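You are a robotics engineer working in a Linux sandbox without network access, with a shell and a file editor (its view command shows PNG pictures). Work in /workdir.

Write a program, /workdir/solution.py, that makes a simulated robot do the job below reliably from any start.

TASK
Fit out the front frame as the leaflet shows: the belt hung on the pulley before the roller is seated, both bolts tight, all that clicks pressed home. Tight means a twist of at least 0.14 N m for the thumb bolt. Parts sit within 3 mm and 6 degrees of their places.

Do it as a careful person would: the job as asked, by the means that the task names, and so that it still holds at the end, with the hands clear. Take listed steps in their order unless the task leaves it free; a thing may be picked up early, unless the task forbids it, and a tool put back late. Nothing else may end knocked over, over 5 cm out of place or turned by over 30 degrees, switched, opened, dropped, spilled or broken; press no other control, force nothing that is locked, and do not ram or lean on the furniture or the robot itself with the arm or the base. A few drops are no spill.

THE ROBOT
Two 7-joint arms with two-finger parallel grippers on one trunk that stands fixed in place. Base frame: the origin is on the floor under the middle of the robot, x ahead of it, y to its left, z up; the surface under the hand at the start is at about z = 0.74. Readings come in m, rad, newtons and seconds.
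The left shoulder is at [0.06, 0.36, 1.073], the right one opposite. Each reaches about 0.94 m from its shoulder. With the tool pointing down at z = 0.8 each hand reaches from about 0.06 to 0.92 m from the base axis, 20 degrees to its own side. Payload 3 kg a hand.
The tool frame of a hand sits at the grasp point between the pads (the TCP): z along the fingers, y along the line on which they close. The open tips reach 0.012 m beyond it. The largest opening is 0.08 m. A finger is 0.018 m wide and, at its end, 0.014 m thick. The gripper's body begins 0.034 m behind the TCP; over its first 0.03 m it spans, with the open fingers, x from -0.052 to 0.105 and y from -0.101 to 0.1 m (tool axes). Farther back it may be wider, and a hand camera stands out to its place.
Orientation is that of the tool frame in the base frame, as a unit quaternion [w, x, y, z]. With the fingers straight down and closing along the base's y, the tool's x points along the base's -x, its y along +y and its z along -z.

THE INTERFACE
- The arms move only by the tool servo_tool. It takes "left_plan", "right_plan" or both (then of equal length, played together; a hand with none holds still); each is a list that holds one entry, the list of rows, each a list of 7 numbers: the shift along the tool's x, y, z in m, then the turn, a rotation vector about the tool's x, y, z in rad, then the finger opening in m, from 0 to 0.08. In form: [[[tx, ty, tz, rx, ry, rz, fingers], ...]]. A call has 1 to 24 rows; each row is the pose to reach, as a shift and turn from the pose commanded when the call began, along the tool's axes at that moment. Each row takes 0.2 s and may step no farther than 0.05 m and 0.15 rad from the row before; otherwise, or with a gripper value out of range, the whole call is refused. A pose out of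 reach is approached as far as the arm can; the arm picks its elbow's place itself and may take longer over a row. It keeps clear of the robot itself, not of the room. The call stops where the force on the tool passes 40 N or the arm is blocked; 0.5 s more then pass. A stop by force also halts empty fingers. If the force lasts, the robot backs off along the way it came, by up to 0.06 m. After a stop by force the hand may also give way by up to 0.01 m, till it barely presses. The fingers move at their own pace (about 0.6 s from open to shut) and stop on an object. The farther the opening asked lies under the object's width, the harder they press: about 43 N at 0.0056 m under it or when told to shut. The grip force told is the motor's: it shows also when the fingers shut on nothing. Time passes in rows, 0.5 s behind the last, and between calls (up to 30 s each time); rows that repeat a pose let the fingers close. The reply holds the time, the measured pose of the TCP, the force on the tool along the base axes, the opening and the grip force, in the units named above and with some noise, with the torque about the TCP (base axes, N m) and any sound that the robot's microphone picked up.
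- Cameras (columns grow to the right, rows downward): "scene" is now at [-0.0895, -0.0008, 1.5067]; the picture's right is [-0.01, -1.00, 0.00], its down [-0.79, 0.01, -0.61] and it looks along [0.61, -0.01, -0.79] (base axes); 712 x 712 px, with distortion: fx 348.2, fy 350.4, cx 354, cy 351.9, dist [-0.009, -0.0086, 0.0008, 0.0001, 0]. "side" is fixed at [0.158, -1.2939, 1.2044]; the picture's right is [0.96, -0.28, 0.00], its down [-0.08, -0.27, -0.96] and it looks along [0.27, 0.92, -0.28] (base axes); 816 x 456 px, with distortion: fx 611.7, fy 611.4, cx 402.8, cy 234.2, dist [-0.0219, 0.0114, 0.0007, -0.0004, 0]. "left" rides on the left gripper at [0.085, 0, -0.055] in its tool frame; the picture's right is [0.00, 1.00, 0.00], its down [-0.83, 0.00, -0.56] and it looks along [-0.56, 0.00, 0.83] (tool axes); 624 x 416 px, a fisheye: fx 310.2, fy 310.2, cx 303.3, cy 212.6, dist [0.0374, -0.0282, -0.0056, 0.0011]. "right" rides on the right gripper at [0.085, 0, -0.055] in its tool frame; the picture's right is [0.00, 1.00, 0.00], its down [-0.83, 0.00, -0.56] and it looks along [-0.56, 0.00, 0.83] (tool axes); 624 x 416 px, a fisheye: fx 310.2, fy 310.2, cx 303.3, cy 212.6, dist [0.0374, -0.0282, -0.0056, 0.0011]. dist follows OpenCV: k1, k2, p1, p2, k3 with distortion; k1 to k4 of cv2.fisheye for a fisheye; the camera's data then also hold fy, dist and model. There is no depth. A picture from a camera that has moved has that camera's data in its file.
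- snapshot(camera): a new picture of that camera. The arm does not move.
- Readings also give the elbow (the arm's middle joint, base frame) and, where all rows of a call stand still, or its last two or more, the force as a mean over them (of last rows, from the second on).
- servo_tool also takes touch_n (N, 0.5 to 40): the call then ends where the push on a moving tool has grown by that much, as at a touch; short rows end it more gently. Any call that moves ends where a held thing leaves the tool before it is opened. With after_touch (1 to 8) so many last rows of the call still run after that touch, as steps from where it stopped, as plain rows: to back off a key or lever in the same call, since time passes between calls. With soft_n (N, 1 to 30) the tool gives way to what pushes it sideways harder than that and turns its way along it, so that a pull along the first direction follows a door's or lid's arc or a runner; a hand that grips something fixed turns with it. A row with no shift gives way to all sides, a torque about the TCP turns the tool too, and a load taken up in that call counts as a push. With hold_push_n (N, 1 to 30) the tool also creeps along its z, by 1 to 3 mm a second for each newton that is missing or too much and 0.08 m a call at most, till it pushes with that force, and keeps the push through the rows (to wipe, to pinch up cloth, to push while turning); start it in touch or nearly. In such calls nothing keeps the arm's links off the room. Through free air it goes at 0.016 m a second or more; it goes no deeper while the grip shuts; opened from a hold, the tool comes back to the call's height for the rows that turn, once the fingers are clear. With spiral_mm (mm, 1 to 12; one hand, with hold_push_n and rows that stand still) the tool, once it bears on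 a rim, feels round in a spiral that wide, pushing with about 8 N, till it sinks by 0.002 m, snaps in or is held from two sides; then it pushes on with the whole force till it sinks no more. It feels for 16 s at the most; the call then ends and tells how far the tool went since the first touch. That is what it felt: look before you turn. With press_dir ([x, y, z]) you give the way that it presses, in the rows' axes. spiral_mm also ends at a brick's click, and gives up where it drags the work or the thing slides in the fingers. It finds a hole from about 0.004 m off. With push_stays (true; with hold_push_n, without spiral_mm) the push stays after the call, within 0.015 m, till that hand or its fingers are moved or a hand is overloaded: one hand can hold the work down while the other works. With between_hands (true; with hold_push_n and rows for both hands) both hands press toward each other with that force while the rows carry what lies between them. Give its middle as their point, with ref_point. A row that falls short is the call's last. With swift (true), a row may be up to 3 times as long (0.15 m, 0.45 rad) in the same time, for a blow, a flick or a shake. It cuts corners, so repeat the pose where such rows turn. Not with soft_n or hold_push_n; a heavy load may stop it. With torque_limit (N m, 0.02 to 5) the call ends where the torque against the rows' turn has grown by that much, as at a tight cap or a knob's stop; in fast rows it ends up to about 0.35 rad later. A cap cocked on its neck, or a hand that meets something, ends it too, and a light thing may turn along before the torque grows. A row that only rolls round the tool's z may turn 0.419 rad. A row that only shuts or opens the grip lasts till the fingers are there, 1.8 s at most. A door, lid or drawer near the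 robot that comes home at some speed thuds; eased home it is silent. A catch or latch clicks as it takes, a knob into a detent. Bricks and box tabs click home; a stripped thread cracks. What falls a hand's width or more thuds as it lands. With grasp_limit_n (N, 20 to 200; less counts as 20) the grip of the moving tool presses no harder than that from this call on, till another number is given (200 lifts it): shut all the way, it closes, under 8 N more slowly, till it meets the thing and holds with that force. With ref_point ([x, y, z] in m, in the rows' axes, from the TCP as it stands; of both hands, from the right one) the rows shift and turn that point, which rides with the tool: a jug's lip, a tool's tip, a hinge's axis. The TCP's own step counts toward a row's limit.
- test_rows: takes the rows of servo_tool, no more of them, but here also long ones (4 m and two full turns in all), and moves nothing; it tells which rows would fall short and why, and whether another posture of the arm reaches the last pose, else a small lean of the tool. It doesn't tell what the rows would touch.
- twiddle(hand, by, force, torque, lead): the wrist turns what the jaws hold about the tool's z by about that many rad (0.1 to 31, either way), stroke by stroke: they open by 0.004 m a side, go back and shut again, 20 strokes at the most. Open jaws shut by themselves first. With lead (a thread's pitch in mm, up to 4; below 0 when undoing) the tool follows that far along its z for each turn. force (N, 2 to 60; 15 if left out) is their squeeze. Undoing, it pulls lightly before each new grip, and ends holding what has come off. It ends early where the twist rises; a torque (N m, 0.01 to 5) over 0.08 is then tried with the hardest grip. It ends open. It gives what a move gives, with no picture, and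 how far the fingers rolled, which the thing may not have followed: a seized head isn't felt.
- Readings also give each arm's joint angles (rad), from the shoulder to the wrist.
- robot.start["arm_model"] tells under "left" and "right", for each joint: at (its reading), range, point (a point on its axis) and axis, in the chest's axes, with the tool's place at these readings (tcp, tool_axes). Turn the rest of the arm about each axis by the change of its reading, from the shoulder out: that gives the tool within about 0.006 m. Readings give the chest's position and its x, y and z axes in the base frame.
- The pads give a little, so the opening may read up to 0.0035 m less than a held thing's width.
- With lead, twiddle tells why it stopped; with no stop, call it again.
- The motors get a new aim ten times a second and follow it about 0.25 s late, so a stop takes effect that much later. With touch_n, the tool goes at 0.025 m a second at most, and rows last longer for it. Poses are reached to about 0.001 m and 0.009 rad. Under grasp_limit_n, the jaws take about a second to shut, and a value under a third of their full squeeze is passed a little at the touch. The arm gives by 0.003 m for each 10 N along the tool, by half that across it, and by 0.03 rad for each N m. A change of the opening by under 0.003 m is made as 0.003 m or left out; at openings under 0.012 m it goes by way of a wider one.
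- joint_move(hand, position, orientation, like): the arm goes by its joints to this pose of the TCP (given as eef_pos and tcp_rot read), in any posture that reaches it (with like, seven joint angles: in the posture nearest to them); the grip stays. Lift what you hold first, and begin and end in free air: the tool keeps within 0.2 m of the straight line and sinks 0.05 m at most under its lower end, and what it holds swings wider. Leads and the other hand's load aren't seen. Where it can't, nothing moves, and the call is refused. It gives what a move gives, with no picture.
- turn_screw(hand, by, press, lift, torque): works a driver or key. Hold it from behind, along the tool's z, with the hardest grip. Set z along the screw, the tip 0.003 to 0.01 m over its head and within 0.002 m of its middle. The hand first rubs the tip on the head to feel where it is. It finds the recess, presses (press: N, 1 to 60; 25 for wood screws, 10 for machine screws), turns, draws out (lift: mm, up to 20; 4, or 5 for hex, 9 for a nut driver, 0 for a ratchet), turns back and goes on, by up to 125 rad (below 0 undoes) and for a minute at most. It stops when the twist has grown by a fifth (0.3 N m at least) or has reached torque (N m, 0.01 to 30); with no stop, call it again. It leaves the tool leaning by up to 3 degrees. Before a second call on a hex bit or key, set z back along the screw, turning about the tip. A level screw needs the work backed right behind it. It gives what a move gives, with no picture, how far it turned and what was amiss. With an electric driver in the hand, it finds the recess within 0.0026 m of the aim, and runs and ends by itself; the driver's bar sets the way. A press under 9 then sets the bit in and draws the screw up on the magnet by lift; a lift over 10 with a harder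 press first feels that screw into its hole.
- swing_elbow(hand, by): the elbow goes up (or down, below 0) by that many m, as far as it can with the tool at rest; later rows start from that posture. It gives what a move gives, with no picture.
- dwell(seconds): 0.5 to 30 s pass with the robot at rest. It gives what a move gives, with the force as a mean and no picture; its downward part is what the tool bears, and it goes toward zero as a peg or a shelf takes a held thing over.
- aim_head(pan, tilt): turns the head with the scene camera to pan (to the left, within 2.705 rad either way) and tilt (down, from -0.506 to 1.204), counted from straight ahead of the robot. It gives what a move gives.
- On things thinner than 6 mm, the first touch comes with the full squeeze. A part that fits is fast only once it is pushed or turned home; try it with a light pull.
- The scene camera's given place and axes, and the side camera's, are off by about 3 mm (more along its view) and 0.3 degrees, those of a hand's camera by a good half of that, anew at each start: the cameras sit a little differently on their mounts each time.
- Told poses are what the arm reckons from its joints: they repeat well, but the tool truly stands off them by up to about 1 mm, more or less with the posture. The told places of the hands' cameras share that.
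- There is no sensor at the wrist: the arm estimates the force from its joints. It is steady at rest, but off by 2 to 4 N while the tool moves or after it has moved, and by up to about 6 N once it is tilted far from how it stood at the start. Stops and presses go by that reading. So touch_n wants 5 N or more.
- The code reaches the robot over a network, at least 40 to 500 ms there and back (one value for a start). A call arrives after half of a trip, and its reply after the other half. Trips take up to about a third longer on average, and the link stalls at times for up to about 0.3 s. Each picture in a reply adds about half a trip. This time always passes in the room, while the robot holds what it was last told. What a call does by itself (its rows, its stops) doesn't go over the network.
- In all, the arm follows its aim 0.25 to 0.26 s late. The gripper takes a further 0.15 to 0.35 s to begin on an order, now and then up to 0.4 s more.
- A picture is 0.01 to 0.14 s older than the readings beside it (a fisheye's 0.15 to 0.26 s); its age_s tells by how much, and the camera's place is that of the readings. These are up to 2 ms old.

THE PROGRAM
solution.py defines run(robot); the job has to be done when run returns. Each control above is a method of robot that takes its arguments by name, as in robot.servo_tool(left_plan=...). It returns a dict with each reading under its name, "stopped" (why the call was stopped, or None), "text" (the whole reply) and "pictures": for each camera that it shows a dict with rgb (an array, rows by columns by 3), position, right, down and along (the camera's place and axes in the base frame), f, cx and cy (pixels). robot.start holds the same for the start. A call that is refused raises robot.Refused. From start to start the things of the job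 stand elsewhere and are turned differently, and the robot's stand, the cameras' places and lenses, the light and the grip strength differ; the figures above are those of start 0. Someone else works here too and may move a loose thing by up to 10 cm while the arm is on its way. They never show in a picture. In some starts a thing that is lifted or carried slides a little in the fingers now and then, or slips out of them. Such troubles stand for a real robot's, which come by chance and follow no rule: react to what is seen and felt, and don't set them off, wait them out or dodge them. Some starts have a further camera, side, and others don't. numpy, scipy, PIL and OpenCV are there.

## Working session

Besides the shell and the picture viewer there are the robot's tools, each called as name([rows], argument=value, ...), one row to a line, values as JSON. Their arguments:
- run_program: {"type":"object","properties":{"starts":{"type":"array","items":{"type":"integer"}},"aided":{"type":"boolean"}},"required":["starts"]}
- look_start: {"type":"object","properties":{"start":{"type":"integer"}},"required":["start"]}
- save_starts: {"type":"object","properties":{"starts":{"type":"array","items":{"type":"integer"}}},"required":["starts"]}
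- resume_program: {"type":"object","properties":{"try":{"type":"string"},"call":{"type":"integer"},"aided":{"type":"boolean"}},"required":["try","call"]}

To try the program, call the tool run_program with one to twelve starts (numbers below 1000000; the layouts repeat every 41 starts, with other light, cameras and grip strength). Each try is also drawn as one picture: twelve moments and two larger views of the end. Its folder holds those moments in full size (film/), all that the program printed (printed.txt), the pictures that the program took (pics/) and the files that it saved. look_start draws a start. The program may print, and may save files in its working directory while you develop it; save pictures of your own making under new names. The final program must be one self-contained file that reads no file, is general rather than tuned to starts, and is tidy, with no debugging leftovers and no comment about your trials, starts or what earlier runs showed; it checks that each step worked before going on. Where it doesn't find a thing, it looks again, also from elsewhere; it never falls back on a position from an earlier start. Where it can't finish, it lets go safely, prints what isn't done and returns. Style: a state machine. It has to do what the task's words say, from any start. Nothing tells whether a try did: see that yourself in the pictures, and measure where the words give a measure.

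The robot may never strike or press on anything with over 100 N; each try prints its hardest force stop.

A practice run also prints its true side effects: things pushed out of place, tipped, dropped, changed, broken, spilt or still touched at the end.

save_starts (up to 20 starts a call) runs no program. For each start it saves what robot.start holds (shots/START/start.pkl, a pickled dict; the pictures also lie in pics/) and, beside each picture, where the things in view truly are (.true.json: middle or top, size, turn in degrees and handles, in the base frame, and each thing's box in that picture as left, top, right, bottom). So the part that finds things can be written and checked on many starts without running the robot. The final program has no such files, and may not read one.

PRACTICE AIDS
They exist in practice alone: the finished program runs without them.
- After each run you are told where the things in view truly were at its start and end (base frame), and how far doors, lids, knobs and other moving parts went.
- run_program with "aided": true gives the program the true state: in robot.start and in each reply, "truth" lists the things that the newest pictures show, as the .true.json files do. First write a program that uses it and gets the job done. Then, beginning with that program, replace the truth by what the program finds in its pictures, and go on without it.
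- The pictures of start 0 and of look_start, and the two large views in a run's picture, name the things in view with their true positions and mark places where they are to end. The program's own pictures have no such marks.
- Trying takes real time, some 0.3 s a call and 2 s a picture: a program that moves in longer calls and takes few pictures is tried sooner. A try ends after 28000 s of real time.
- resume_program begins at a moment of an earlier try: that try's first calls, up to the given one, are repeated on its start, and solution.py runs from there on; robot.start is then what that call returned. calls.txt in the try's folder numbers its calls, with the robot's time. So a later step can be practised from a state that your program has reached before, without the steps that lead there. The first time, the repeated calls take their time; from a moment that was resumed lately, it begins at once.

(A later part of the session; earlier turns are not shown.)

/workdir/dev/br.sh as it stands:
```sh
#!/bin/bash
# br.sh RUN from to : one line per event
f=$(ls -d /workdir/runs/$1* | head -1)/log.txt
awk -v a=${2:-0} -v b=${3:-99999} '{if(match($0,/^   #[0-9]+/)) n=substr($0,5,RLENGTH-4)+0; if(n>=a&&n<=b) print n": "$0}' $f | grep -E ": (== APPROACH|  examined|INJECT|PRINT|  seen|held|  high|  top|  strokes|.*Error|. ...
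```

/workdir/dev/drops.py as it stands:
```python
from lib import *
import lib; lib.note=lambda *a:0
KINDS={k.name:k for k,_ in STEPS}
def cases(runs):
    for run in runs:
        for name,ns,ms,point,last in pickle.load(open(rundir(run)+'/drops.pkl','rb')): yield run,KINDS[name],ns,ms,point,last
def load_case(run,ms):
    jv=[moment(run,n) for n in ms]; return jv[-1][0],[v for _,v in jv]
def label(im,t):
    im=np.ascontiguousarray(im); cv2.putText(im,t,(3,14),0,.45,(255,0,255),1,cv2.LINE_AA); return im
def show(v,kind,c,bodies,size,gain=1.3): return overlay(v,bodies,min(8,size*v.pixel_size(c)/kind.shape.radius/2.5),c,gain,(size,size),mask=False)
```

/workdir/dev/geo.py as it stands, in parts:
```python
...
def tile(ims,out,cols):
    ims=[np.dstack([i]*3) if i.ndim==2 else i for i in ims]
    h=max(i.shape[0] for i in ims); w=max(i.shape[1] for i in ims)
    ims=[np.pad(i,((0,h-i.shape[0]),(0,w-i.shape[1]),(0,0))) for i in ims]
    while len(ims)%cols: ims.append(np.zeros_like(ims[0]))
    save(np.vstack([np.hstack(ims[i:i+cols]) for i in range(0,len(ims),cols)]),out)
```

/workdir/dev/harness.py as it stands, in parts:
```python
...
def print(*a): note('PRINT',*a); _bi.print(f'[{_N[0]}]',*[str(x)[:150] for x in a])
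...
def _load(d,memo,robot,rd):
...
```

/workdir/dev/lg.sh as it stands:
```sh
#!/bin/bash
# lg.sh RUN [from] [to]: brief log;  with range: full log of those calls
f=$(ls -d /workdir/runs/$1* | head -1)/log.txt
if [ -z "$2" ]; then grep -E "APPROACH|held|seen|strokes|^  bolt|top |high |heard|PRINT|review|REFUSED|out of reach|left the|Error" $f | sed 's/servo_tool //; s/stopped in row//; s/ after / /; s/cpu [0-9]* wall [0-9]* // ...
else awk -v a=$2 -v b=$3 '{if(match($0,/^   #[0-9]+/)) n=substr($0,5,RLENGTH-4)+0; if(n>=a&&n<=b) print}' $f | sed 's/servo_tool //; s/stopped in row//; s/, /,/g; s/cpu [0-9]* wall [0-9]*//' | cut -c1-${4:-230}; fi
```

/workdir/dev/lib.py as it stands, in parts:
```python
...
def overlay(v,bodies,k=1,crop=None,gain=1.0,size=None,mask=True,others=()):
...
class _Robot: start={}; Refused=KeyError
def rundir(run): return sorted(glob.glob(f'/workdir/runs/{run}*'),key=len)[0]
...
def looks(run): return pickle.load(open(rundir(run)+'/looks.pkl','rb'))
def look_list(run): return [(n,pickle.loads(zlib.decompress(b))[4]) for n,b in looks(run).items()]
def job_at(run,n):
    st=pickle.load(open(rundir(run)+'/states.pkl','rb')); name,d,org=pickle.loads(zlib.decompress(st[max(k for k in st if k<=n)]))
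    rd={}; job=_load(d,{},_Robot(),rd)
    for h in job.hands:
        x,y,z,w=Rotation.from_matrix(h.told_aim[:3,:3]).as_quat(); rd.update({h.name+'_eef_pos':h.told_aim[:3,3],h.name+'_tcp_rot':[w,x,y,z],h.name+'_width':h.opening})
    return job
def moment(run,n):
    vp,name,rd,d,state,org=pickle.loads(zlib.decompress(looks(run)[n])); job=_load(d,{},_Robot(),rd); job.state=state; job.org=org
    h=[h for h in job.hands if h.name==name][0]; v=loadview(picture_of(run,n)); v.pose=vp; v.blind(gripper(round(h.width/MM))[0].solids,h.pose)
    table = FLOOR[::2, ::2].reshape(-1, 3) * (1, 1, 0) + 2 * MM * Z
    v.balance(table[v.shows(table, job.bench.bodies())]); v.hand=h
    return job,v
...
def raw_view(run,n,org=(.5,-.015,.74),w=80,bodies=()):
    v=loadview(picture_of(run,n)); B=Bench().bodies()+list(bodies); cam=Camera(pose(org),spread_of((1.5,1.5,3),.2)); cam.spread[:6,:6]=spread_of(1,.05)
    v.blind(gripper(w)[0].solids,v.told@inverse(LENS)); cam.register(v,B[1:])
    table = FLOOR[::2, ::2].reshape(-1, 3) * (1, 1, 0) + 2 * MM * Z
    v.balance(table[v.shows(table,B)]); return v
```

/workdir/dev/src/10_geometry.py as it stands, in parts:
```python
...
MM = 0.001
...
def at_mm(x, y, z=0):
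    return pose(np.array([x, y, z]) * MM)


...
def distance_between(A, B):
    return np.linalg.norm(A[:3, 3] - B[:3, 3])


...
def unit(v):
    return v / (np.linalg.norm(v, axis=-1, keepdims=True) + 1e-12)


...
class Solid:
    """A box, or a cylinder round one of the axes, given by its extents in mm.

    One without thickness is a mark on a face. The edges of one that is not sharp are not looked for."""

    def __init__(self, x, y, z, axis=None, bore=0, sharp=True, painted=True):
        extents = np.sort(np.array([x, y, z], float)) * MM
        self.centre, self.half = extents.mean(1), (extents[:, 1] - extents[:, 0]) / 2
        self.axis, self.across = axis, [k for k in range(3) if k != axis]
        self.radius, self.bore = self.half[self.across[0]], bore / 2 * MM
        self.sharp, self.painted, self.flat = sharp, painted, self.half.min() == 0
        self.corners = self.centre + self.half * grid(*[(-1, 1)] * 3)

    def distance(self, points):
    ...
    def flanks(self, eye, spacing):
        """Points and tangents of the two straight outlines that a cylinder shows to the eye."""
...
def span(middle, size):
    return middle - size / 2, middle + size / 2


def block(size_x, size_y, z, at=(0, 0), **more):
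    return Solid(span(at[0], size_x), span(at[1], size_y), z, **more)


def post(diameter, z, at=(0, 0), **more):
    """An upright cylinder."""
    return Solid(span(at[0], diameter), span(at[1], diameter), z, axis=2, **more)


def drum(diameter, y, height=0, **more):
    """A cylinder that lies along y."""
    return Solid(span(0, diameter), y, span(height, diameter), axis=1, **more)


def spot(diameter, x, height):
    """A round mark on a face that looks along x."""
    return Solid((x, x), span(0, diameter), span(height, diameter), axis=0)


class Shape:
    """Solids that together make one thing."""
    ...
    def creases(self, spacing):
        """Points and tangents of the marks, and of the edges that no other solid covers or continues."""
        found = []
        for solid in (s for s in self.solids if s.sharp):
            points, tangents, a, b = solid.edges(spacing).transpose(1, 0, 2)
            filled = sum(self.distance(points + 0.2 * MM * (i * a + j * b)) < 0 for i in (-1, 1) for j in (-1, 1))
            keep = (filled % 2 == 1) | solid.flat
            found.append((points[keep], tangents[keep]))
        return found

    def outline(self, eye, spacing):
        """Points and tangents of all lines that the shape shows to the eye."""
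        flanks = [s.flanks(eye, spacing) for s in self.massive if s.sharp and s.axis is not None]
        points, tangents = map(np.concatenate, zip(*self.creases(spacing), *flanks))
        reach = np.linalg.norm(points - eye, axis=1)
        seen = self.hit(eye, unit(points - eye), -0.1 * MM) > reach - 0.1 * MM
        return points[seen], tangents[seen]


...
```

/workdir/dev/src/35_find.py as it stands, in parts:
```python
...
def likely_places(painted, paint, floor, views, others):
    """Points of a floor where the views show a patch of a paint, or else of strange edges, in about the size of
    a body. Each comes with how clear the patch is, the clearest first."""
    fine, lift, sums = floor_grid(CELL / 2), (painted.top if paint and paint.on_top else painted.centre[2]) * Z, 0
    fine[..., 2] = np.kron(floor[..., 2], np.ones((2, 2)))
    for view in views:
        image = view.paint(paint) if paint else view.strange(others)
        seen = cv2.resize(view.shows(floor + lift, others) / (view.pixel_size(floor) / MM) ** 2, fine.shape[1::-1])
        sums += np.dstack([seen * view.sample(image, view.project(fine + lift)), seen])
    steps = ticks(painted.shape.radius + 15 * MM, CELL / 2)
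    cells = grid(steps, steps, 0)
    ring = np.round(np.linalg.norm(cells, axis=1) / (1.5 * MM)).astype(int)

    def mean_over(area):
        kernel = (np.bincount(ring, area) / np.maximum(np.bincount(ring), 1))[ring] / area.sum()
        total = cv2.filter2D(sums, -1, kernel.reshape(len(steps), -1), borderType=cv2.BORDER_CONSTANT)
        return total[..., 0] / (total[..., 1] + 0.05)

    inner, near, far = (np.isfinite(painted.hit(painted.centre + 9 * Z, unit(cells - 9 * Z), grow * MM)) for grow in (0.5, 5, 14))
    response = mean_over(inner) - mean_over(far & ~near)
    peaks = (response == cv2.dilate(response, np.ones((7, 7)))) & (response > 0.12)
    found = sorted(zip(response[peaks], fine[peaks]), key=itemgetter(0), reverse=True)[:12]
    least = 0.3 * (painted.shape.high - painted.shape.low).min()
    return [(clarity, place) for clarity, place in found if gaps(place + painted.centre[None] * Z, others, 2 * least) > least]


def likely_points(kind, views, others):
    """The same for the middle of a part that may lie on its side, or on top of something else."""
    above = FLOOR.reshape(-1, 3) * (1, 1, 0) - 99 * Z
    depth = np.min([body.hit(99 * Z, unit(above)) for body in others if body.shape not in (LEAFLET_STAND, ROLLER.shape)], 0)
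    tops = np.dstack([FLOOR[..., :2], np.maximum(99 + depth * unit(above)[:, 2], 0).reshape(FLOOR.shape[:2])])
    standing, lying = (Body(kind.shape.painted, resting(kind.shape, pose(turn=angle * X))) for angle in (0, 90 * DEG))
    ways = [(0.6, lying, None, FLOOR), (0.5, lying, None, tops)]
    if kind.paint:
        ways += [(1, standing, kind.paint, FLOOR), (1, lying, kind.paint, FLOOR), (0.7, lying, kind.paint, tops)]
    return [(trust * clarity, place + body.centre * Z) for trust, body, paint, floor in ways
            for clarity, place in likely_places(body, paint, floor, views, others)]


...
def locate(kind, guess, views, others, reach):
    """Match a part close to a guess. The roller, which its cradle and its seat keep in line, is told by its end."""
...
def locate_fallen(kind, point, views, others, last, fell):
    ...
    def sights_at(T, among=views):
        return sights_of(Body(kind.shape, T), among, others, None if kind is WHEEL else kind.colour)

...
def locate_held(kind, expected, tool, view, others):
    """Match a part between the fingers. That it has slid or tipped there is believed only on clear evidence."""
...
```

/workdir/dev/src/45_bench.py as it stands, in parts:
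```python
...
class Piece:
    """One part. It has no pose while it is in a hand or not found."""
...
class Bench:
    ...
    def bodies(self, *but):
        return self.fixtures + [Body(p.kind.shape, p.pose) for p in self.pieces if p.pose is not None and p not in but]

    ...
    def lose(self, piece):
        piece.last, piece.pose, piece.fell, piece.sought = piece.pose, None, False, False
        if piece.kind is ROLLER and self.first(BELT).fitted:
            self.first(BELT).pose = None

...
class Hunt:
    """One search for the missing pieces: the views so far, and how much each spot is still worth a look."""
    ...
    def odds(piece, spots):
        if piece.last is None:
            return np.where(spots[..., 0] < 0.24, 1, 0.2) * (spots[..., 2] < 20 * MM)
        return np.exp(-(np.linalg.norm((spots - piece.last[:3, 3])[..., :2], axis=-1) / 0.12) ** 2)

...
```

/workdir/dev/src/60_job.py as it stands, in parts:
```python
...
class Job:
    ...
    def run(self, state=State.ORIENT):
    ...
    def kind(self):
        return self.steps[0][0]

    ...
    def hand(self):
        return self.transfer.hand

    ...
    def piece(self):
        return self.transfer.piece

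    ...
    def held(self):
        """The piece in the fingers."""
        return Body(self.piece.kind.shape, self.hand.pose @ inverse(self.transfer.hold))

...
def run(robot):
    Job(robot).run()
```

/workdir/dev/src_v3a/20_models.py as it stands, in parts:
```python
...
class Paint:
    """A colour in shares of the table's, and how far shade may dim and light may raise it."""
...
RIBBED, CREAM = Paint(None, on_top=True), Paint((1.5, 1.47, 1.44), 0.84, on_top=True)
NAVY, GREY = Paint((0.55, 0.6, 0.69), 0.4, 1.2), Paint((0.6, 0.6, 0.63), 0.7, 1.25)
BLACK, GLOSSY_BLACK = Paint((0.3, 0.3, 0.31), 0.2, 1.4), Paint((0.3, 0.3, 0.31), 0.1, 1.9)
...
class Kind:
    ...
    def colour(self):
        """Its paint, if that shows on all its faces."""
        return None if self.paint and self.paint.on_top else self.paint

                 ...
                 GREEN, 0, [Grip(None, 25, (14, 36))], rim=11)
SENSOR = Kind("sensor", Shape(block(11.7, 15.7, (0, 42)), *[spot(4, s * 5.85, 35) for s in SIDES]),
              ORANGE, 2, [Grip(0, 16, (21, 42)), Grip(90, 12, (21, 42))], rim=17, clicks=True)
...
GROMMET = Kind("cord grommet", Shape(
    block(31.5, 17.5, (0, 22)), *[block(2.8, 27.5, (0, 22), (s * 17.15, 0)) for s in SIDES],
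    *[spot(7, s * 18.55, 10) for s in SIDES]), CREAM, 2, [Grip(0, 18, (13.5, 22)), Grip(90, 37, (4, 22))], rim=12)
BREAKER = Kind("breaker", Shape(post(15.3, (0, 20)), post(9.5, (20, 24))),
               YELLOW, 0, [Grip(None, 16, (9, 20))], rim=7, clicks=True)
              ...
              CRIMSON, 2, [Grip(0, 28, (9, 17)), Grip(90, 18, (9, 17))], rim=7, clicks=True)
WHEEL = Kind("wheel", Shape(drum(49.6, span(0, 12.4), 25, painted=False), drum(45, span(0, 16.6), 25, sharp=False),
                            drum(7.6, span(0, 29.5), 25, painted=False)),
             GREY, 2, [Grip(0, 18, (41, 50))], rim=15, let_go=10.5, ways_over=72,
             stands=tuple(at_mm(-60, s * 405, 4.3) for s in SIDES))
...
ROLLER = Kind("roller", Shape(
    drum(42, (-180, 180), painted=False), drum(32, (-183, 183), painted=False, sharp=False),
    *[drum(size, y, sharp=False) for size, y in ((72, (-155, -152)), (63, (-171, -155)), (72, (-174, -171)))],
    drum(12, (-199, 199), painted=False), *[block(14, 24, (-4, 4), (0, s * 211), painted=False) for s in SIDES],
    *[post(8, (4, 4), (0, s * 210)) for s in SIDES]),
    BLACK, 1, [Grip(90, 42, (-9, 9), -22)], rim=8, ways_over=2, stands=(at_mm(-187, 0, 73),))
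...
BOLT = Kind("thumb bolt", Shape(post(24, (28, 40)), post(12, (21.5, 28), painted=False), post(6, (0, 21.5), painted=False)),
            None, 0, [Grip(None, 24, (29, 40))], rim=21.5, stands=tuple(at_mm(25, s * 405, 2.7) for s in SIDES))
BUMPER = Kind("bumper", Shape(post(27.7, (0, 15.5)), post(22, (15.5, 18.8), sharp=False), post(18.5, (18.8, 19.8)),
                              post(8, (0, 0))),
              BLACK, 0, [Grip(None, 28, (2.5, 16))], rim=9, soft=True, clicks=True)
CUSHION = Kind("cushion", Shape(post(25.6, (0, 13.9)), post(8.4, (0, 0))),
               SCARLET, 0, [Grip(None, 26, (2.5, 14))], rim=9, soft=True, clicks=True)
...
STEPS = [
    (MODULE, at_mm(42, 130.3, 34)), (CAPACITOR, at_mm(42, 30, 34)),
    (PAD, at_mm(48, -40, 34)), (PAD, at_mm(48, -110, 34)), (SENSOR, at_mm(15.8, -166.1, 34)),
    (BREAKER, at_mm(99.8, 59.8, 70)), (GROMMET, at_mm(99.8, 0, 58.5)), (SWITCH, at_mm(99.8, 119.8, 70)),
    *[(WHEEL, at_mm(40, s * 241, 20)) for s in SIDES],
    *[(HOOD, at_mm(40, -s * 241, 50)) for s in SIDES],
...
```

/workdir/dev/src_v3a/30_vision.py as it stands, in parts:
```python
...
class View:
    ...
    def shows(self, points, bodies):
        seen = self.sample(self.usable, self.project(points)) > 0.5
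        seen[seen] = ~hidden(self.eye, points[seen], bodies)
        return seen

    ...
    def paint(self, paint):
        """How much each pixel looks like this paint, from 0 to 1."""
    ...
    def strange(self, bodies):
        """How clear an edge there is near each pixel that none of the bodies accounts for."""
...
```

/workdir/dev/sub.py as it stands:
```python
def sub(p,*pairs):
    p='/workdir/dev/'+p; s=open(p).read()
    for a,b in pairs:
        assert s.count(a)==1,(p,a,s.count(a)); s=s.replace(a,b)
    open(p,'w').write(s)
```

View /tmp/o.png

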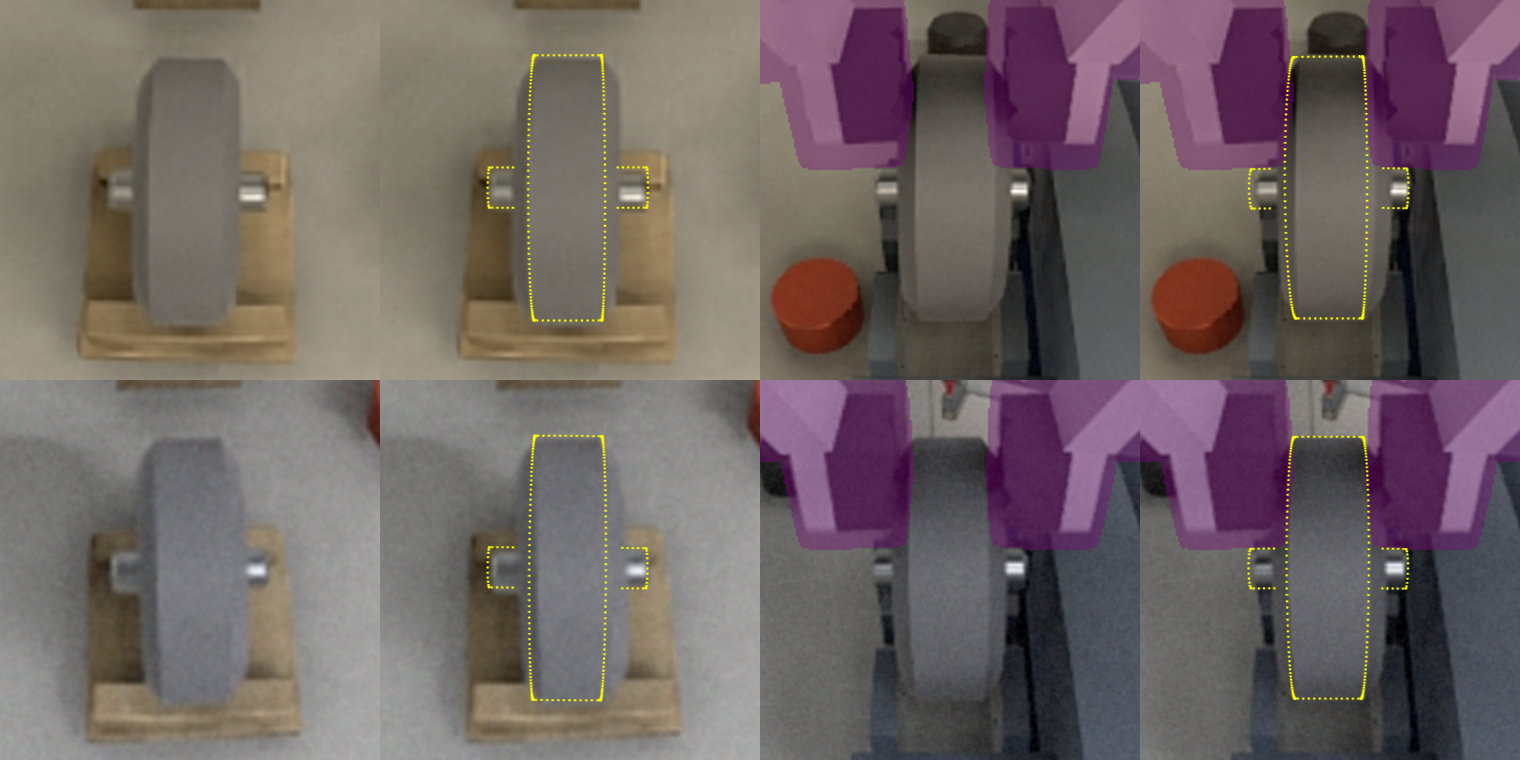

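```bash
cd /workdir/dev; export OMP_NUM_THREADS=1; python - <<'EOF'
from sub import sub
sub('src/10_geometry.py',("""    One without thickness is a mark on a face. The edges of one that is not sharp are not looked for.\"\"\"

    def __init__(self, x, y, z, axis=None, bore=0, sharp=True, painted=True):""","""    One without thickness is a mark on a face. The edges of one that is not sharp are not looked for, and
    those of a blunt one only against the background.\"\"\"

    def __init__(self, x, y, z, axis=None, bore=0, sharp=True, blunt=False, painted=True):"""),
("self.sharp, self.painted, self.flat = sharp, painted,","self.sharp, self.blunt, self.painted, self.flat = sharp, blunt, painted,"),
("""        \"\"\"Points and tangents of the marks, and of the edges that no other solid covers or continues.\"\"\"""","""        \"\"\"Solid, points and tangents of the marks, and of the edges that no other solid covers or continues.\"\"\""""),
("found.append((points[keep], tangents[keep]))","found.append((solid, points[keep], tangents[keep]))"),
("""        flanks = [s.flanks(eye, spacing) for s in self.massive if s.sharp and s.axis is not None]
        points, tangents = map(np.concatenate, zip(*self.creases(spacing), *flanks))
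        reach = np.linalg.norm(points - eye, axis=1)
""","""        flanks = [(s, *s.flanks(eye, spacing)) for s in self.massive if s.sharp and s.axis is not None]
        lines = [(np.full(len(points), s.blunt), points, tangents) for s, points, tangents in self.creases(spacing) + flanks]
        blunt, points, tangents = map(np.concatenate, zip(*lines))
        reach = np.linalg.norm(points - eye, axis=1) + blunt * 2 * self.radius
"""))
sub('src/20_models.py',("""Shape(drum(49.6, span(0, 12.4), 25, painted=False), drum(45, span(0, 16.6), 25, sharp=False),
                            drum(7.6, span(0, 29.5), 25, painted=False)),""","""Shape(drum(49.6, span(0, 12.4), 25, blunt=True), drum(44.6, span(0, 17.6), 25, blunt=True),
                            drum(7.6, span(0, 29.5), 25, painted=False)),"""),
("Paint((0.6, 0.6, 0.63), 0.7, 1.25)","Paint((0.6, 0.6, 0.63), 0.7, 1.35)"),
("""        \"\"\"Its paint, if that shows on all its faces.\"\"\"
        return None if self.paint and self.paint.on_top else self.paint""","""        \"\"\"Its paint, if that stands out on all its faces.\"\"\"
        return None if self.paint is GREY or self.paint and self.paint.on_top else self.paint"""),
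("block(11.7, 15.7, (0, 42)), *[spot(4, s * 5.85, 35)","block(11.5, 15.5, (0, 42)), *[spot(4, s * 5.75, 35)"),
("block(31.5, 17.5, (0, 22)), *[block(2.8, 27.5, (0, 22), (s * 17.15, 0))","block(31.5, 17.2, (0, 21.7)), *[block(2.8, 27, (0, 21.7), (s * 17.15, 0))"),
("post(15.3, (0, 20))","post(15.1, (0, 20))"),("post(27.7, (0, 15.5))","post(27.4, (0, 15.5))"),("post(25.6, (0, 13.9))","post(25.4, (0, 13.8))"))
sub('src/35_find.py',("None if kind is WHEEL else kind.colour","kind.colour"))
EOF
cat > a.py <<'EOF'
from lib import *
import lib; lib.note=lambda *a:0
def one(run):
  out=run[4:]; V=[]; first=True
  for n,s in look_list(run):
    if s=='SEARCH' and first: job,v=moment(run,n); V.append(v); continue
    if first:
        first=False; B=job.bench.fixtures; out+=' survey '+' '.join('%.2f'%locate(WHEEL,T,V,B,3*MM).score for T in WHEEL.stands)
    if s not in('CARRY','APPROACH'): continue
    d=pickle.loads(zlib.decompress(looks(run)[n])); job=lib._load(d[3],{},lib._Robot(),d[2])
    if job.piece.kind is BOLT and s=='APPROACH':
        job,v=moment(run,n); m=locate(WHEEL,min(WHEEL.stands,key=lambda T:distance_between(T,v.pose)),[v],job.bench.bodies(),5*MM); out+=f' empty {m.score:.2f}/{m.share:.1f}'
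    if job.piece.kind is not WHEEL: continue
    job,v=moment(run,n)
    if s=='APPROACH': m=locate(WHEEL,job.piece.pose,[v],job.bench.bodies(job.piece),5*MM); out+=f' seen {m.score:.2f}'
    else: E=job.held.pose; m=locate_held(WHEEL,E,job.hand.pose,v,job.bench.bodies()); out+=' held '+'/'.join('%.2f'%x.score for x in locate_held.dbg[:2])+'(%.0f)'%(distance_between(locate_held.dbg[1].pose,E)/MM)
  print(out,flush=True)
from multiprocessing import Pool
Pool(2).map(one,[d.split('/')[-1] for d in sorted(glob.glob('../runs/018*'))])
EOF
time python a.py; head -30 t21.py
```

```text
start10 survey 1.49 1.49 seen 1.36 held 1.12/1.26(4) seen 1.14 empty 0.09/1.0 empty 0.19/1.0
start12 survey 1.46 1.42 seen 1.44 held 1.49/1.49(1) seen 1.10 held 1.46/1.48(1) empty 0.11/1.0 empty 0.22/1.0
start11 survey 1.55 1.37 seen 1.64 held 1.74/1.75(1) seen 1.18 held 1.62/1.63(0) empty 0.29/1.0 empty 0.24/1.0
start13 survey 1.33 1.49 seen 1.54 held 1.33/1.33(2) empty 0.32/0.8 empty 0.43/1.0 empty 0.08/1.0
start14 survey 1.40 1.33 seen 1.46 held 1.67/1.71(1) seen 1.06 empty 0.22/1.0 empty 0.21/1.0
start3 survey 1.40 1.50 seen 1.43 held 1.68/1.63(1) seen 1.20 held 1.35/1.58(1) empty 0.28/1.0 empty 0.26/1.0
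start16 survey 1.49 1.46 seen 1.58 held 1.46/1.68(3) seen 0.97 empty 0.03/1.0 empty 0.23/1.0
start5 survey 1.44 1.42 seen 1.45 held 1.46/1.45(1) seen 0.98 held 1.48/1.48(1) empty 0.07/1.0 empty 0.21/1.0
start6 survey 1.37 1.31 seen 1.37 held 1.53/1.52(1) seen 1.11 held 1.16/1.37(3) empty 0.11/1.0 empty 0.23/0.9
start7 survey 1.45 1.24 seen 1.20 empty 0.23/1.0 empty 1.69/1.0
start8 survey 1.51 1.35 seen 1.61 held 0.70/1.25(6) seen 1.02 held 1.54/1.67(2) empty 0.08/1.0 empty 0.26/0.9
start9 survey 1.42 1.38 seen 1.47 seen 1.04 held 1.59/1.56(1) empty 0.18/1.0 empty 0.17/1.0
from drops import *
runs=sys.argv[1].split(','); only=sys.argv[2].split(',') if len(sys.argv)>2 else None; ims=[]
for run,kind,ns,ms,point,last in cases(runs):
    if only and kind.name.split()[-1] not in only and str(ms[0]) not in only: continue
    job,views=load_case(run,ms); t=time.time(); m=locate_fallen(kind,point,views,job.bench.bodies(),last,True); t=time.time()-t
    b=Body(kind.shape,m.pose); tr=true_pose(job,kind,pose(point))
    print(run[4:],ms[0],kind.name,(b.centre/MM).round(),'foot %.1f tilt %.0f score %.2f share %.2f %.0fs'%(b.foot[2]/MM,tilt_of(m.pose)/DEG,m.score,m.share,t),tr and ('err',((b.centre-tr[0])/MM).round().tolist(),'true tilt',tr[2]))
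    ims+=[label(show(v,kind,b.centre,[b] if k<1 or only else [],200),f'{ms[0]} {kind.name}') for k,v in enumerate(views)]
tile(ims,f'/tmp/o{runs[0][4:]}.png',9)
real	0m12.796s
user	0m21.656s
sys	0m0.783s
```

```bash
cd /workdir/dev; export OMP_NUM_THREADS=1; (python t21.py 019_start3 wheel,grommet,bumper & python t21.py 019_start18 wheel,grommet,bumper; wait); ./br.sh 020_start5 | grep -i wheel | cut -c1-250;  ./br.sh 020_start18 | grep -i wheel | cut -c1-250
```

```text
start3 242 wheel [-174.  396.   23.] foot 0.3 tilt 43 score 1.53 share 1.00 5s ('err', [-1.0, 0.0, 1.0], 'true tilt', 48)
start3 269 wheel [-172.  397.   20.] foot 0.2 tilt 56 score 1.55 share 0.60 5s ('err', [1.0, 1.0, -2.0], 'true tilt', 48)
start3 430 bumper [130. 213.  14.] foot 0.2 tilt 91 score 1.39 share 1.00 9s ('err', [-0.0, 1.0, 0.0], 'true tilt', 90)
start3 466 bumper [130. 212.  14.] foot 0.1 tilt 89 score 1.34 share 0.55 9s ('err', [-0.0, 0.0, -0.0], 'true tilt', 90)
start18 206 cord grommet [-257.  325.   11.] foot -0.1 tilt 180 score 1.80 share 1.00 11s ('err', [1.0, -1.0, -0.0], 'true tilt', 180)
start18 262 wheel [-37. 372.  15.] foot -0.4 tilt 72 score 1.58 share 1.00 5s ('err', [0.0, -0.0, -0.0], 'true tilt', 102)
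start18 291 wheel [-37. 372.  15.] foot -0.5 tilt 72 score 1.54 share 0.77 5s ('err', [0.0, -0.0, -0.0], 'true tilt', 102)
start18 471 bumper [178. 213.  10.] foot 0.3 tilt 0 score 1.53 share 1.00 8s ('err', [0.0, 0.0, 0.0], 'true tilt', 0)
start18 521 bumper [ 129. -263.   10.] foot 0.2 tilt 0 score 1.47 share 1.00 10s ('err', [-0.0, -1.0, 0.0], 'true tilt', 0)
1370: > wheel try 1 | left cost 0.84 [-59.5,404.7,4.3] hold [0,0,53,0,0,0] open 30.00 way 2  seen [-0.5,0.4,0,0,0,0.9] 1.00 1.00;
1378: INJECTED DROP wheel [-59,400.6,30.2,-2.8,1.5,-2.3]
1379: PRINT wheel,carry: dropped on purpose
1396: examined wheel [ 40. 179. 29.] tilt 6.88 0.87 0.67
1871: > wheel try 1 | left cost 0.16 [-59.8,405.1,4.3] hold [0,0,53,0,0,0] open 30.00 way 2  seen [0,-0.3,0,0,0,0.6] 1.16 1.00; held 0.38 [-0.5,0,-0.2] 0.60 [2.8,-3,-0.1] 0.62 [4.5,-4,25.1]; high 0.11; top 0.40; top 0.60;
1888: > wheel try 1 | right cost 0.36 [-60,-404.9,4.2] hold [0,0,53,0,0,0] open 30.00 way 2  seen [0.1,-0.2,0,0,0,0.2] 0.93 1.00;
1895: INJECTED DROP wheel [-58.7,-396.2,32.3,3.3,5.5,0]
1896: PRINT wheel,carry: dropped on purpose
1913: examined wheel [ 39. -243. 29.] tilt 9.87 0.70 0.69
1927: examined wheel [ -21. -181. 27.] tilt 5.18 0.50 0.97
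1942: examined wheel [-138. 234. 36.] tilt 72.96 0.17 0.99
1956: examined wheel [ 129. -177. 25.] tilt 0.00 0.39 1.00
1971: examined wheel [-30. 466. 24.] tilt 19.57 0.45 1.00
1988: examined wheel [-227. 469. 25.] tilt 1.73 0.40 1.00
2001: examined wheel [ 38. 268. 26.] tilt 29.20 0.30 1.00
2016: examined wheel [-175. 169. 26.] tilt 64.65 0.50 0.96
2032: examined wheel [132. -73. 32.] tilt 25.07 0.63 1.00
2046: examined wheel [ 127. -163. 27.] tilt 9.56 0.38 1.00
2058: examined wheel [133. -45. 30.] tilt 40.88 0.22 1.00
2072: examined wheel [134. 25. 22.] tilt 35.29 1.17 0.21
2072: PRINT wheel: no way to take it
2086: examined wheel [147. 21. 16.] tilt 59.53 0.60 0.57
2138: examined wheel [143. 28. 24.] tilt 28.91 1.44 0.18
```

```bash
cd /workdir/dev; for r in 020_start5 020_start18; do grep -E "TRUE.*wheel" ../runs/$r/log.txt | awk '{$1=$1};1' | sort | uniq -c | sort -rn | head -5; tail -n 12 ../runs/$r/log.txt | grep -v "^   #" | cut -c1-200; done; ./lg.sh 020_start18 1896 1960 | grep -E "leads|search"
```

```text
      4 TRUE frame wheel [-60.0, -405.0, 29.0] yaw -90.00 tilt 0 [0.744, 0.794]
      3 TRUE frame wheel [-264.0, 530.0, -725.0] yaw 139.00 tilt 89 [-0.007, 0.037]
      1 TRUE frame wheel [-60.0, 405.0, 29.0] yaw -90.00 tilt 0 [0.744, 0.794]
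      TRUE frame wheel [-264.0, 530.0, -725.0] yaw 139.00 tilt 89 [-0.007, 0.037]
      TRUE frame wheel [-60.0, -405.0, 29.0] yaw -90.00 tilt 0 [0.744, 0.794]
      TRUE frame wheel [-264.0, 530.0, -725.0] yaw 139.00 tilt 89 [-0.007, 0.037]
      TRUE frame wheel [-60.0, -405.0, 29.0] yaw -90.00 tilt 0 [0.744, 0.794]
  examined wheel [40.4, 175.6, 4.5, -6.9, 0.0, 0.1] centre [ 40. 179.  29.] tilt 6.88 0.87 0.67
== SEARCH wheel after #1396 try 3 cpu 836 wall 3587
== CHOOSE wheel after #1396 try 3 cpu 836 wall 3587
     43 TRUE frame wheel [40.0, 241.0, 45.0] yaw -89.00 tilt 15 [0.754, 0.816]
     42 TRUE frame wheel [-148.0, -402.0, 14.0] yaw -14.00 tilt 90 [0.74, 0.769]
      3 TRUE frame wheel [-60.0, -405.0, 29.0] yaw -90.00 tilt 0 [0.744, 0.794]
      1 TRUE frame wheel [40.0, 240.0, 71.0] yaw -90.00 tilt 2 [0.786, 0.837]
      1 TRUE frame wheel [-60.0, 405.0, 29.0] yaw -90.00 tilt 0 [0.744, 0.794]
      TRUE frame wheel [40.0, 241.0, 45.0] yaw -89.00 tilt 15 [0.754, 0.816]
      TRUE frame wheel [-148.0, -402.0, 14.0] yaw -14.00 tilt 90 [0.74, 0.769]
      TRUE frame wheel [40.0, 241.0, 45.0] yaw -89.00 tilt 15 [0.754, 0.816]
      TRUE frame wheel [-148.0, -402.0, 14.0] yaw -14.00 tilt 90 [0.74, 0.769]
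  examined wheel [152.2, 20.2, 1.8, 14.4, -32.6, -123.5] centre [143.  28.  24.] tilt 28.91 1.44 0.18
== SEARCH wheel after #2138 try 7 cpu 1597 wall 5992
== CHOOSE wheel after #2138 try 7 cpu 1597 wall 5992
  search 1 0.35 ['wheel']
  leads []
  search 2 0.19 ['wheel']
  leads [(np.float64(0.27),[35.0,-235.0,15.0]),(np.float64(0.25),[-142.0,-379.0,15.0]),(np.float64(0.25),[119.0,-193.0,15.0])]
  search 3 0.15 ['wheel']
  leads [(np.float64(0.33),[-25.0,-187.0,15.0]),(np.float64(0.28),[-28.0,-190.0,25.0]),(np.float64(0.27),[119.0,-193.0,15.0])]
  search 4 0.12 ['wheel']
  leads [(np.float64(0.28),[-142.0,209.0,15.0]),(np.float64(0.27),[-136.0,221.0,25.0]),(np.float64(0.27),[119.0,-193.0,15.0])]
  search 5 0.10 ['wheel']
  leads [(np.float64(0.28),[119.0,-190.0,15.0]),(np.float64(0.24),[-10.0,464.0,25.0]),(np.float64(0.22),[74.0,257.0,15.0])]
  search 6 0.09 ['wheel']
  leads [(np.float64(0.24),[-10.0,464.0,25.0]),(np.float64(0.24),[-151.0,176.0,15.0]),(np.float64(0.24),[41.0,254.0,15.0])]
```

```bash
cd /workdir/dev; export OMP_NUM_THREADS=1; cat t23.py drops.py; cat > t28.py <<'EOF'
from lib import *
import lib; lib.note=lambda *a:0
def load():
    job=job_at('019_start18',[n for n,s in look_list('019_start18') if s!='SEARCH'][0]); bench=job.bench
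    for kind,seat in STEPS[:9]:
        p=min([p for p in bench.loose if p.kind is kind],key=lambda p:distance_between(p.pose,seat)); p.fitted=True; p.pose=seat
    p=[p for p in bench.loose if p.kind is WHEEL][0]; bench.lose(p); p.fell=True; bench.first(ROLLER).pose=at_mm(-187,-46,73)
    ns=[];st=None
    for l in open(rundir('020_start18')+'/log.txt'):
        if l.startswith('=='): st=l.split()[1]
        if 'snapshot' in l and st=='SEARCH' and int(l.split()[0][1:])>1896: ns.append(int(l.split()[0][1:]))
    return job,p,[raw_view('020_start18',n,(.7,-.015,.74),bodies=bench.bodies()[4:]) for n in ns[:6]]
if __name__=='__main__':
    job,p,V=load(); B=job.bench.bodies(); c=np.array([-.148,-.402,.014]); I=[]
    for v in V:
        print(v.shows(c[None],B),np.linalg.norm(v.eye-c))
        if v.shows(c[None],B)[0] and len(I)<12:
            I.append(overlay(v,B[:2]+B[5:],2,c,1.1,(300,300)))
            for im in v.paint(GREY),v.strange(B):
                w=copy(v); w.rgb=np.dstack([im*255]*3); I.append(overlay(w,[],2,c,1,(300,300)))
    tile(I,'/tmp/o.png',6)
EOF
python t28.py
```

```text
from drops import *
for run,kind,ns,ms,point,last in cases(sys.argv[1].split(',')):
    job,views=load_case(run,ns); t=time.time(); L=likely_points(kind,views,job.bench.bodies()); t=time.time()-t
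    p=Piece(kind,last=last); L=sorted([(s*(.5+.5*Hunt.odds(p,q)),q) for s,q in L],key=itemgetter(0),reverse=True); U=[]
    for s,q in L:
        if all(np.linalg.norm(q-o)>.02 for _,o in U): U.append((s,q))
    print(run[4:],ms[0],kind.name,(point/MM).round(),len(views),'%.0fs'%t,' | '.join(('*%.2f %s'%(s,((q-point)/MM).round().astype(int)) if np.linalg.norm(q-point)<.022 else '%.2f %s'%(s,(q/MM).round().astype(int))) for s,q in U[:4]))
from lib import *
import lib; lib.note=lambda *a:0
KINDS={k.name:k for k,_ in STEPS}
def cases(runs):
    for run in runs:
        for name,ns,ms,point,last in pickle.load(open(rundir(run)+'/drops.pkl','rb')): yield run,KINDS[name],ns,ms,point,last
def load_case(run,ms):
    jv=[moment(run,n) for n in ms]; return jv[-1][0],[v for _,v in jv]
def label(im,t):
    im=np.ascontiguousarray(im); cv2.putText(im,t,(3,14),0,.45,(255,0,255),1,cv2.LINE_AA); return im
def show(v,kind,c,bodies,size,gain=1.3): return overlay(v,bodies,min(8,size*v.pixel_size(c)/kind.shape.radius/2.5),c,gain,(size,size),mask=False)
[ True] 0.25694350827398654
[ True] 0.3242906340944764
[ True] 0.3168154120544608
[False] 0.8053979608051209
[ True] 0.2713755539282294
[False] 0.7039857769880196
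```

View /tmp/o.png

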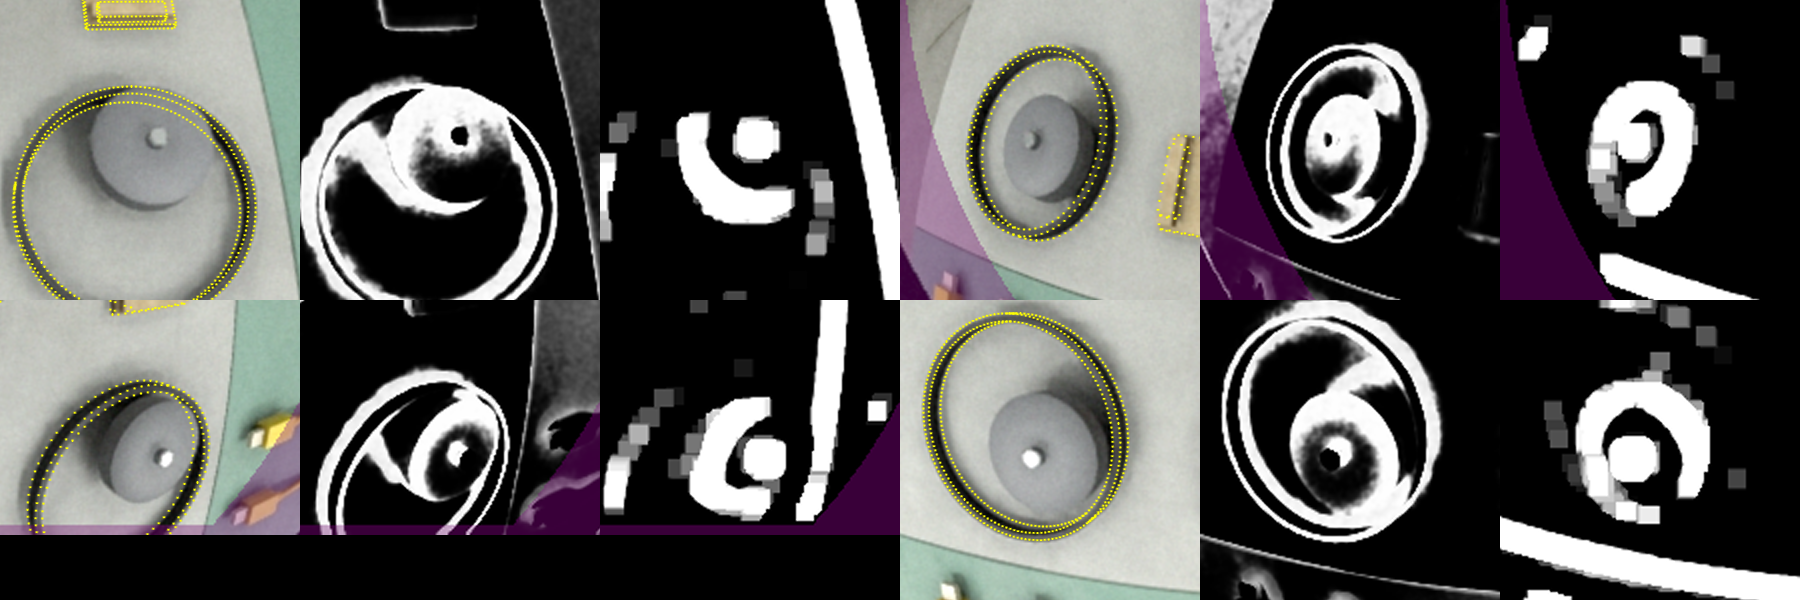

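```bash
cd /workdir/dev; export OMP_NUM_THREADS=1; python - <<'EOF'
from sub import sub
sub('src/35_find.py',("for grow in (0.5, 5, 14))","\n                        for grow in ((0.5, 5, 14) if paint else (3, 9, 18)))"),
("unit(cells - 9 * Z), grow * MM)) \n","unit(cells - 9 * Z), grow * MM))\n"),
("""    return [(trust * clarity, place + body.centre * Z) for trust, body, paint, floor in ways""","""    return [(trust * clarity, paint, place + body.centre * Z) for trust, body, paint, floor in ways"""))
EOF
cat > t23.py <<'EOF'
from drops import *
import t28
def rep(tag,kind,views,B,point,last):
    t=time.time(); L=likely_points(kind,views,B); t=time.time()-t; p=Piece(kind,last=last); out=''
    for pa in (None,kind.paint)[:1+bool(kind.paint)]:
        M=sorted([(s*(.5+.5*Hunt.odds(p,q)),q) for s,c,q in L if c is pa],key=itemgetter(0),reverse=True); U=[]
        for s,q in M:
            if all(np.linalg.norm(q-o)>.02 for _,o in U): U.append((s,q))
        hit=[(i,s,q) for i,(s,q) in enumerate(U) if np.linalg.norm(q-point)<.022]; miss=[(s,q) for s,q in U if np.linalg.norm(q-point)>.035]
        out+=(' | paint' if pa else ' edge')+(' #%d %.2f off %.0f'%(*hit[0][:2],np.linalg.norm(hit[0][2]-point)/MM) if hit else ' none')+(' false %.2f %s'%(miss[0][0],(miss[0][1]/MM).round().astype(int).tolist()) if miss else '')
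    print(tag,kind.name.split()[-1],(point/MM).round().astype(int).tolist(),len(views),out,flush=True)
def one(c):
    if c is None:
        job,p,V=t28.load()
        for n in 2,3,6: rep('020',WHEEL,V[:n],job.bench.bodies(),np.array([-.148,-.402,.014]),p.last)
        return
    run,kind,ns,ms,point,last=c; job,views=load_case(run,ns); rep(f'{run[9:]}#{ms[0]}',kind,views,job.bench.bodies(),point,last)
from multiprocessing import Pool
Pool(2).map(one,[None,*cases(['019_start3','019_start18'])],1)
EOF
time python t23.py | sed 's/, /,/g'
```

```text
3#72 capacitor [-96,358,10] 2  edge #0 0.32 off 4 false 0.18 [-268,260,12] | paint #0 0.66 off 11 false 0.19 [-268,248,18]
3#99 pad [33,-103,50] 2  edge #0 0.47 off 3 false 0.39 [128,-124,15] | paint #0 0.68 off 3
3#125 pad [103,415,7] 2  edge #0 0.46 off 8 false 0.21 [131,134,15] | paint #0 0.67 off 3 false 0.05 [11,236,65]
3#156 sensor [-175,-172,21] 3  edge #0 0.24 off 16 false 0.20 [-202,-154,8] | paint #0 0.36 off 0 false 0.25 [50,-325,21]
3#188 breaker [-10,-130,12] 3  edge none false 0.30 [-211,-157,8] | paint #0 0.33 off 0 false 0.10 [-205,-64,12]
3#242 wheel [-172,397,24] 2  edge #0 0.19 off 18 false 0.09 [-235,344,15] | paint #0 0.39 off 15 false 0.27 [-55,365,25]
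020 wheel [-148,-402,14] 2  edge #0 0.22 off 4 false 0.20 [-82,-115,15] | paint #1 0.30 off 5 false 0.26 [35,-238,15]
3#269 wheel [-171,394,25] 2  edge none false 0.22 [-22,-409,15] | paint none false 0.37 [-22,-403,15]
020 wheel [-148,-402,14] 3  edge #0 0.25 off 6 false 0.19 [-52,86,15] | paint #3 0.25 off 16 false 0.32 [-28,-187,15]
3#294 hood [-19,-288,12] 2  edge none false 0.12 [-10,-403,18] | paint #0 0.37 off 19 false 0.27 [-10,-403,18]
3#320 hood [-81,263,18] 2  edge none false 0.12 [-196,-187,18] | paint #0 0.45 off 15 false 0.23 [-268,257,14]
020 wheel [-148,-402,14] 6  edge #0 0.25 off 4 false 0.20 [-52,86,15] | paint none false 0.31 [-52,296,15]
3#345 belt [-156,-365,2] 2  edge none false 0.11 [-166,-364,50] | paint #0 0.86 off 6 false 0.29 [53,-121,39]
3#378 bolt [98,-178,104] 3  edge none false 0.21 [182,-199,12]
3#404 bolt [197,380,14] 2  edge #3 0.16 off 15 false 0.22 [-58,206,82]
3#430 bumper [128,208,16] 2  edge #0 0.45 off 6 false 0.30 [131,125,14] | paint #0 0.77 off 9 false 0.41 [113,140,14]
3#466 bumper [128,215,17] 2  edge none false 0.50 [119,-295,14] | paint none false 0.94 [122,-292,10]
3#496 cushion [-11,263,9] 2  edge none false 0.45 [71,-286,13] | paint none false 0.78 [74,-286,7]
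18#87 capacitor [-111,421,14] 2  edge #0 0.36 off 5 false 0.15 [-262,434,12] | paint #0 0.26 off 6 false 0.11 [29,65,52]
18#115 pad [129,-232,15] 2  edge #0 0.39 off 4 false 0.21 [-205,-163,15] | paint #0 0.76 off 3
18#151 sensor [-85,-268,21] 3  edge #0 0.21 off 14 false 0.17 [89,-458,8] | paint #0 0.47 off 0 false 0.29 [-31,-346,21]
18#179 breaker [-58,128,12] 3  edge #4 0.17 off 5 false 0.19 [-220,-160,8] | paint #0 0.37 off 0 false 0.11 [-160,-106,12]
18#206 grommet [-259,323,9] 2  edge #0 0.35 off 10 false 0.20 [-268,416,14] | paint #0 0.47 off 5
18#234 switch [-133,278,14] 3  edge #0 0.30 off 11 false 0.24 [110,368,14] | paint #0 0.66 off 0 false 0.19 [35,308,28]
18#262 wheel [-34,370,18] 2  edge #0 0.22 off 5 false 0.20 [107,374,15] | paint none false 0.21 [-31,311,43]
18#291 wheel [-38,375,18] 2  edge none false 0.22 [-196,-136,15] | paint none false 0.35 [-1,-367,15]
18#317 hood [-136,-307,16] 2  edge none false 0.12 [-196,-151,18] | paint #1 0.26 off 11 false 0.27 [-266,-211,18]
18#345 hood [-23,289,12] 2  edge none false 0.17 [104,368,18] | paint #0 0.55 off 9 false 0.26 [-136,-265,18]
18#371 belt [-117,-394,7] 2  edge none false 0.10 [-235,-175,50] | paint #0 0.61 off 3 false 0.18 [-244,-142,50]
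18#445 bolt [-10,398,14] 2  edge #0 0.39 off 8 false 0.38 [110,371,12]
18#418 bolt [-46,-319,12] 3  edge #0 0.42 off 4 false 0.25 [-55,-208,82]
18#471 bumper [179,215,7] 2  edge #0 0.47 off 7 false 0.36 [128,125,14] | paint #0 0.78 off 3 false 0.54 [113,143,14]
18#495 cushion [-15,289,33] 2  edge #0 0.35 off 11 false 0.24 [110,365,13] | paint #0 0.50 off 8 false 0.21 [-133,275,33]
18#521 bumper [125,-266,13] 2  edge #0 0.43 off 3 false 0.27 [146,-190,14] | paint #0 0.89 off 5 false 0.45 [116,-202,14]
18#547 cushion [-54,-265,4] 2  edge #0 0.43 off 10 false 0.22 [-28,-358,13] | paint #0 0.77 off 5 false 0.18 [-100,-277,24]multiprocessing.pool.RemoteTraceback: 
"""
Traceback (most recent call last):
  File "/workdir/dev/t23.py", line 17, in one
    run,kind,ns,ms,point,last=c; job,views=load_case(run,ns); rep(f'{run[9:]}#{ms[0]}',kind,views,job.bench.bodies(),point,last)
                                                              ~~~^^^^^^^^^^^^^^^^^^^^^^^^^^^^^^^^^^^^^^^^^^^^^^^^^^^^^^^^^^^^^^^
  File "/workdir/dev/t23.py", line 4, in rep
    t=time.time(); L=likely_points(kind,views,B); t=time.time()-t; p=Piece(kind,last=last); out=''
                     ~~~~~~~~~~~~~^^^^^^^^^^^^^^
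  File "/workdir/dev/src/35_find.py", line 100, in likely_points
    for clarity, place in likely_places(body, paint, floor, views, others)]
                          ~~~~~~~~~~~~~^^^^^^^^^^^^^^^^^^^^^^^^^^^^^^^^^^^
  File "/workdir/dev/src/35_find.py", line 69, in likely_places
    image = view.paint(paint) if paint else view.strange(others)
            ~~~~~~~~~~^^^^^^^
  File "/workdir/dev/src/30_vision.py", line 102, in paint
    light = np.clip(self.shades @ colour / (colour @ colour), paint.darkest, paint.brightest)
                    ~~~~~~~~~~~~^~~~~~~~
ValueError: matmul: Input operand 1 does not have enough dimensions (has 0, gufunc core with signature (n?,k),(k,m?)->(n?,m?) requires 1)
"""

The above exception was the direct cause of the following exception:

Traceback (most recent call last):
  File "/workdir/dev/t23.py", line 19, in <module>
    Pool(2).map(one,[None,*cases(['019_start3','019_start18'])],1)
    ~~~~~~~~~~~^^^^^^^^^^^^^^^^^^^^^^^^^^^^^^^^^^^^^^^^^^^^^^^^^^^
ValueError: matmul: Input operand 1 does not have enough dimensions (has 0, gufunc core with signature (n?,k),(k,m?)->(n?,m?) requires 1)

real	0m9.839s
user	0m18.590s
sys	0m0.228s
```

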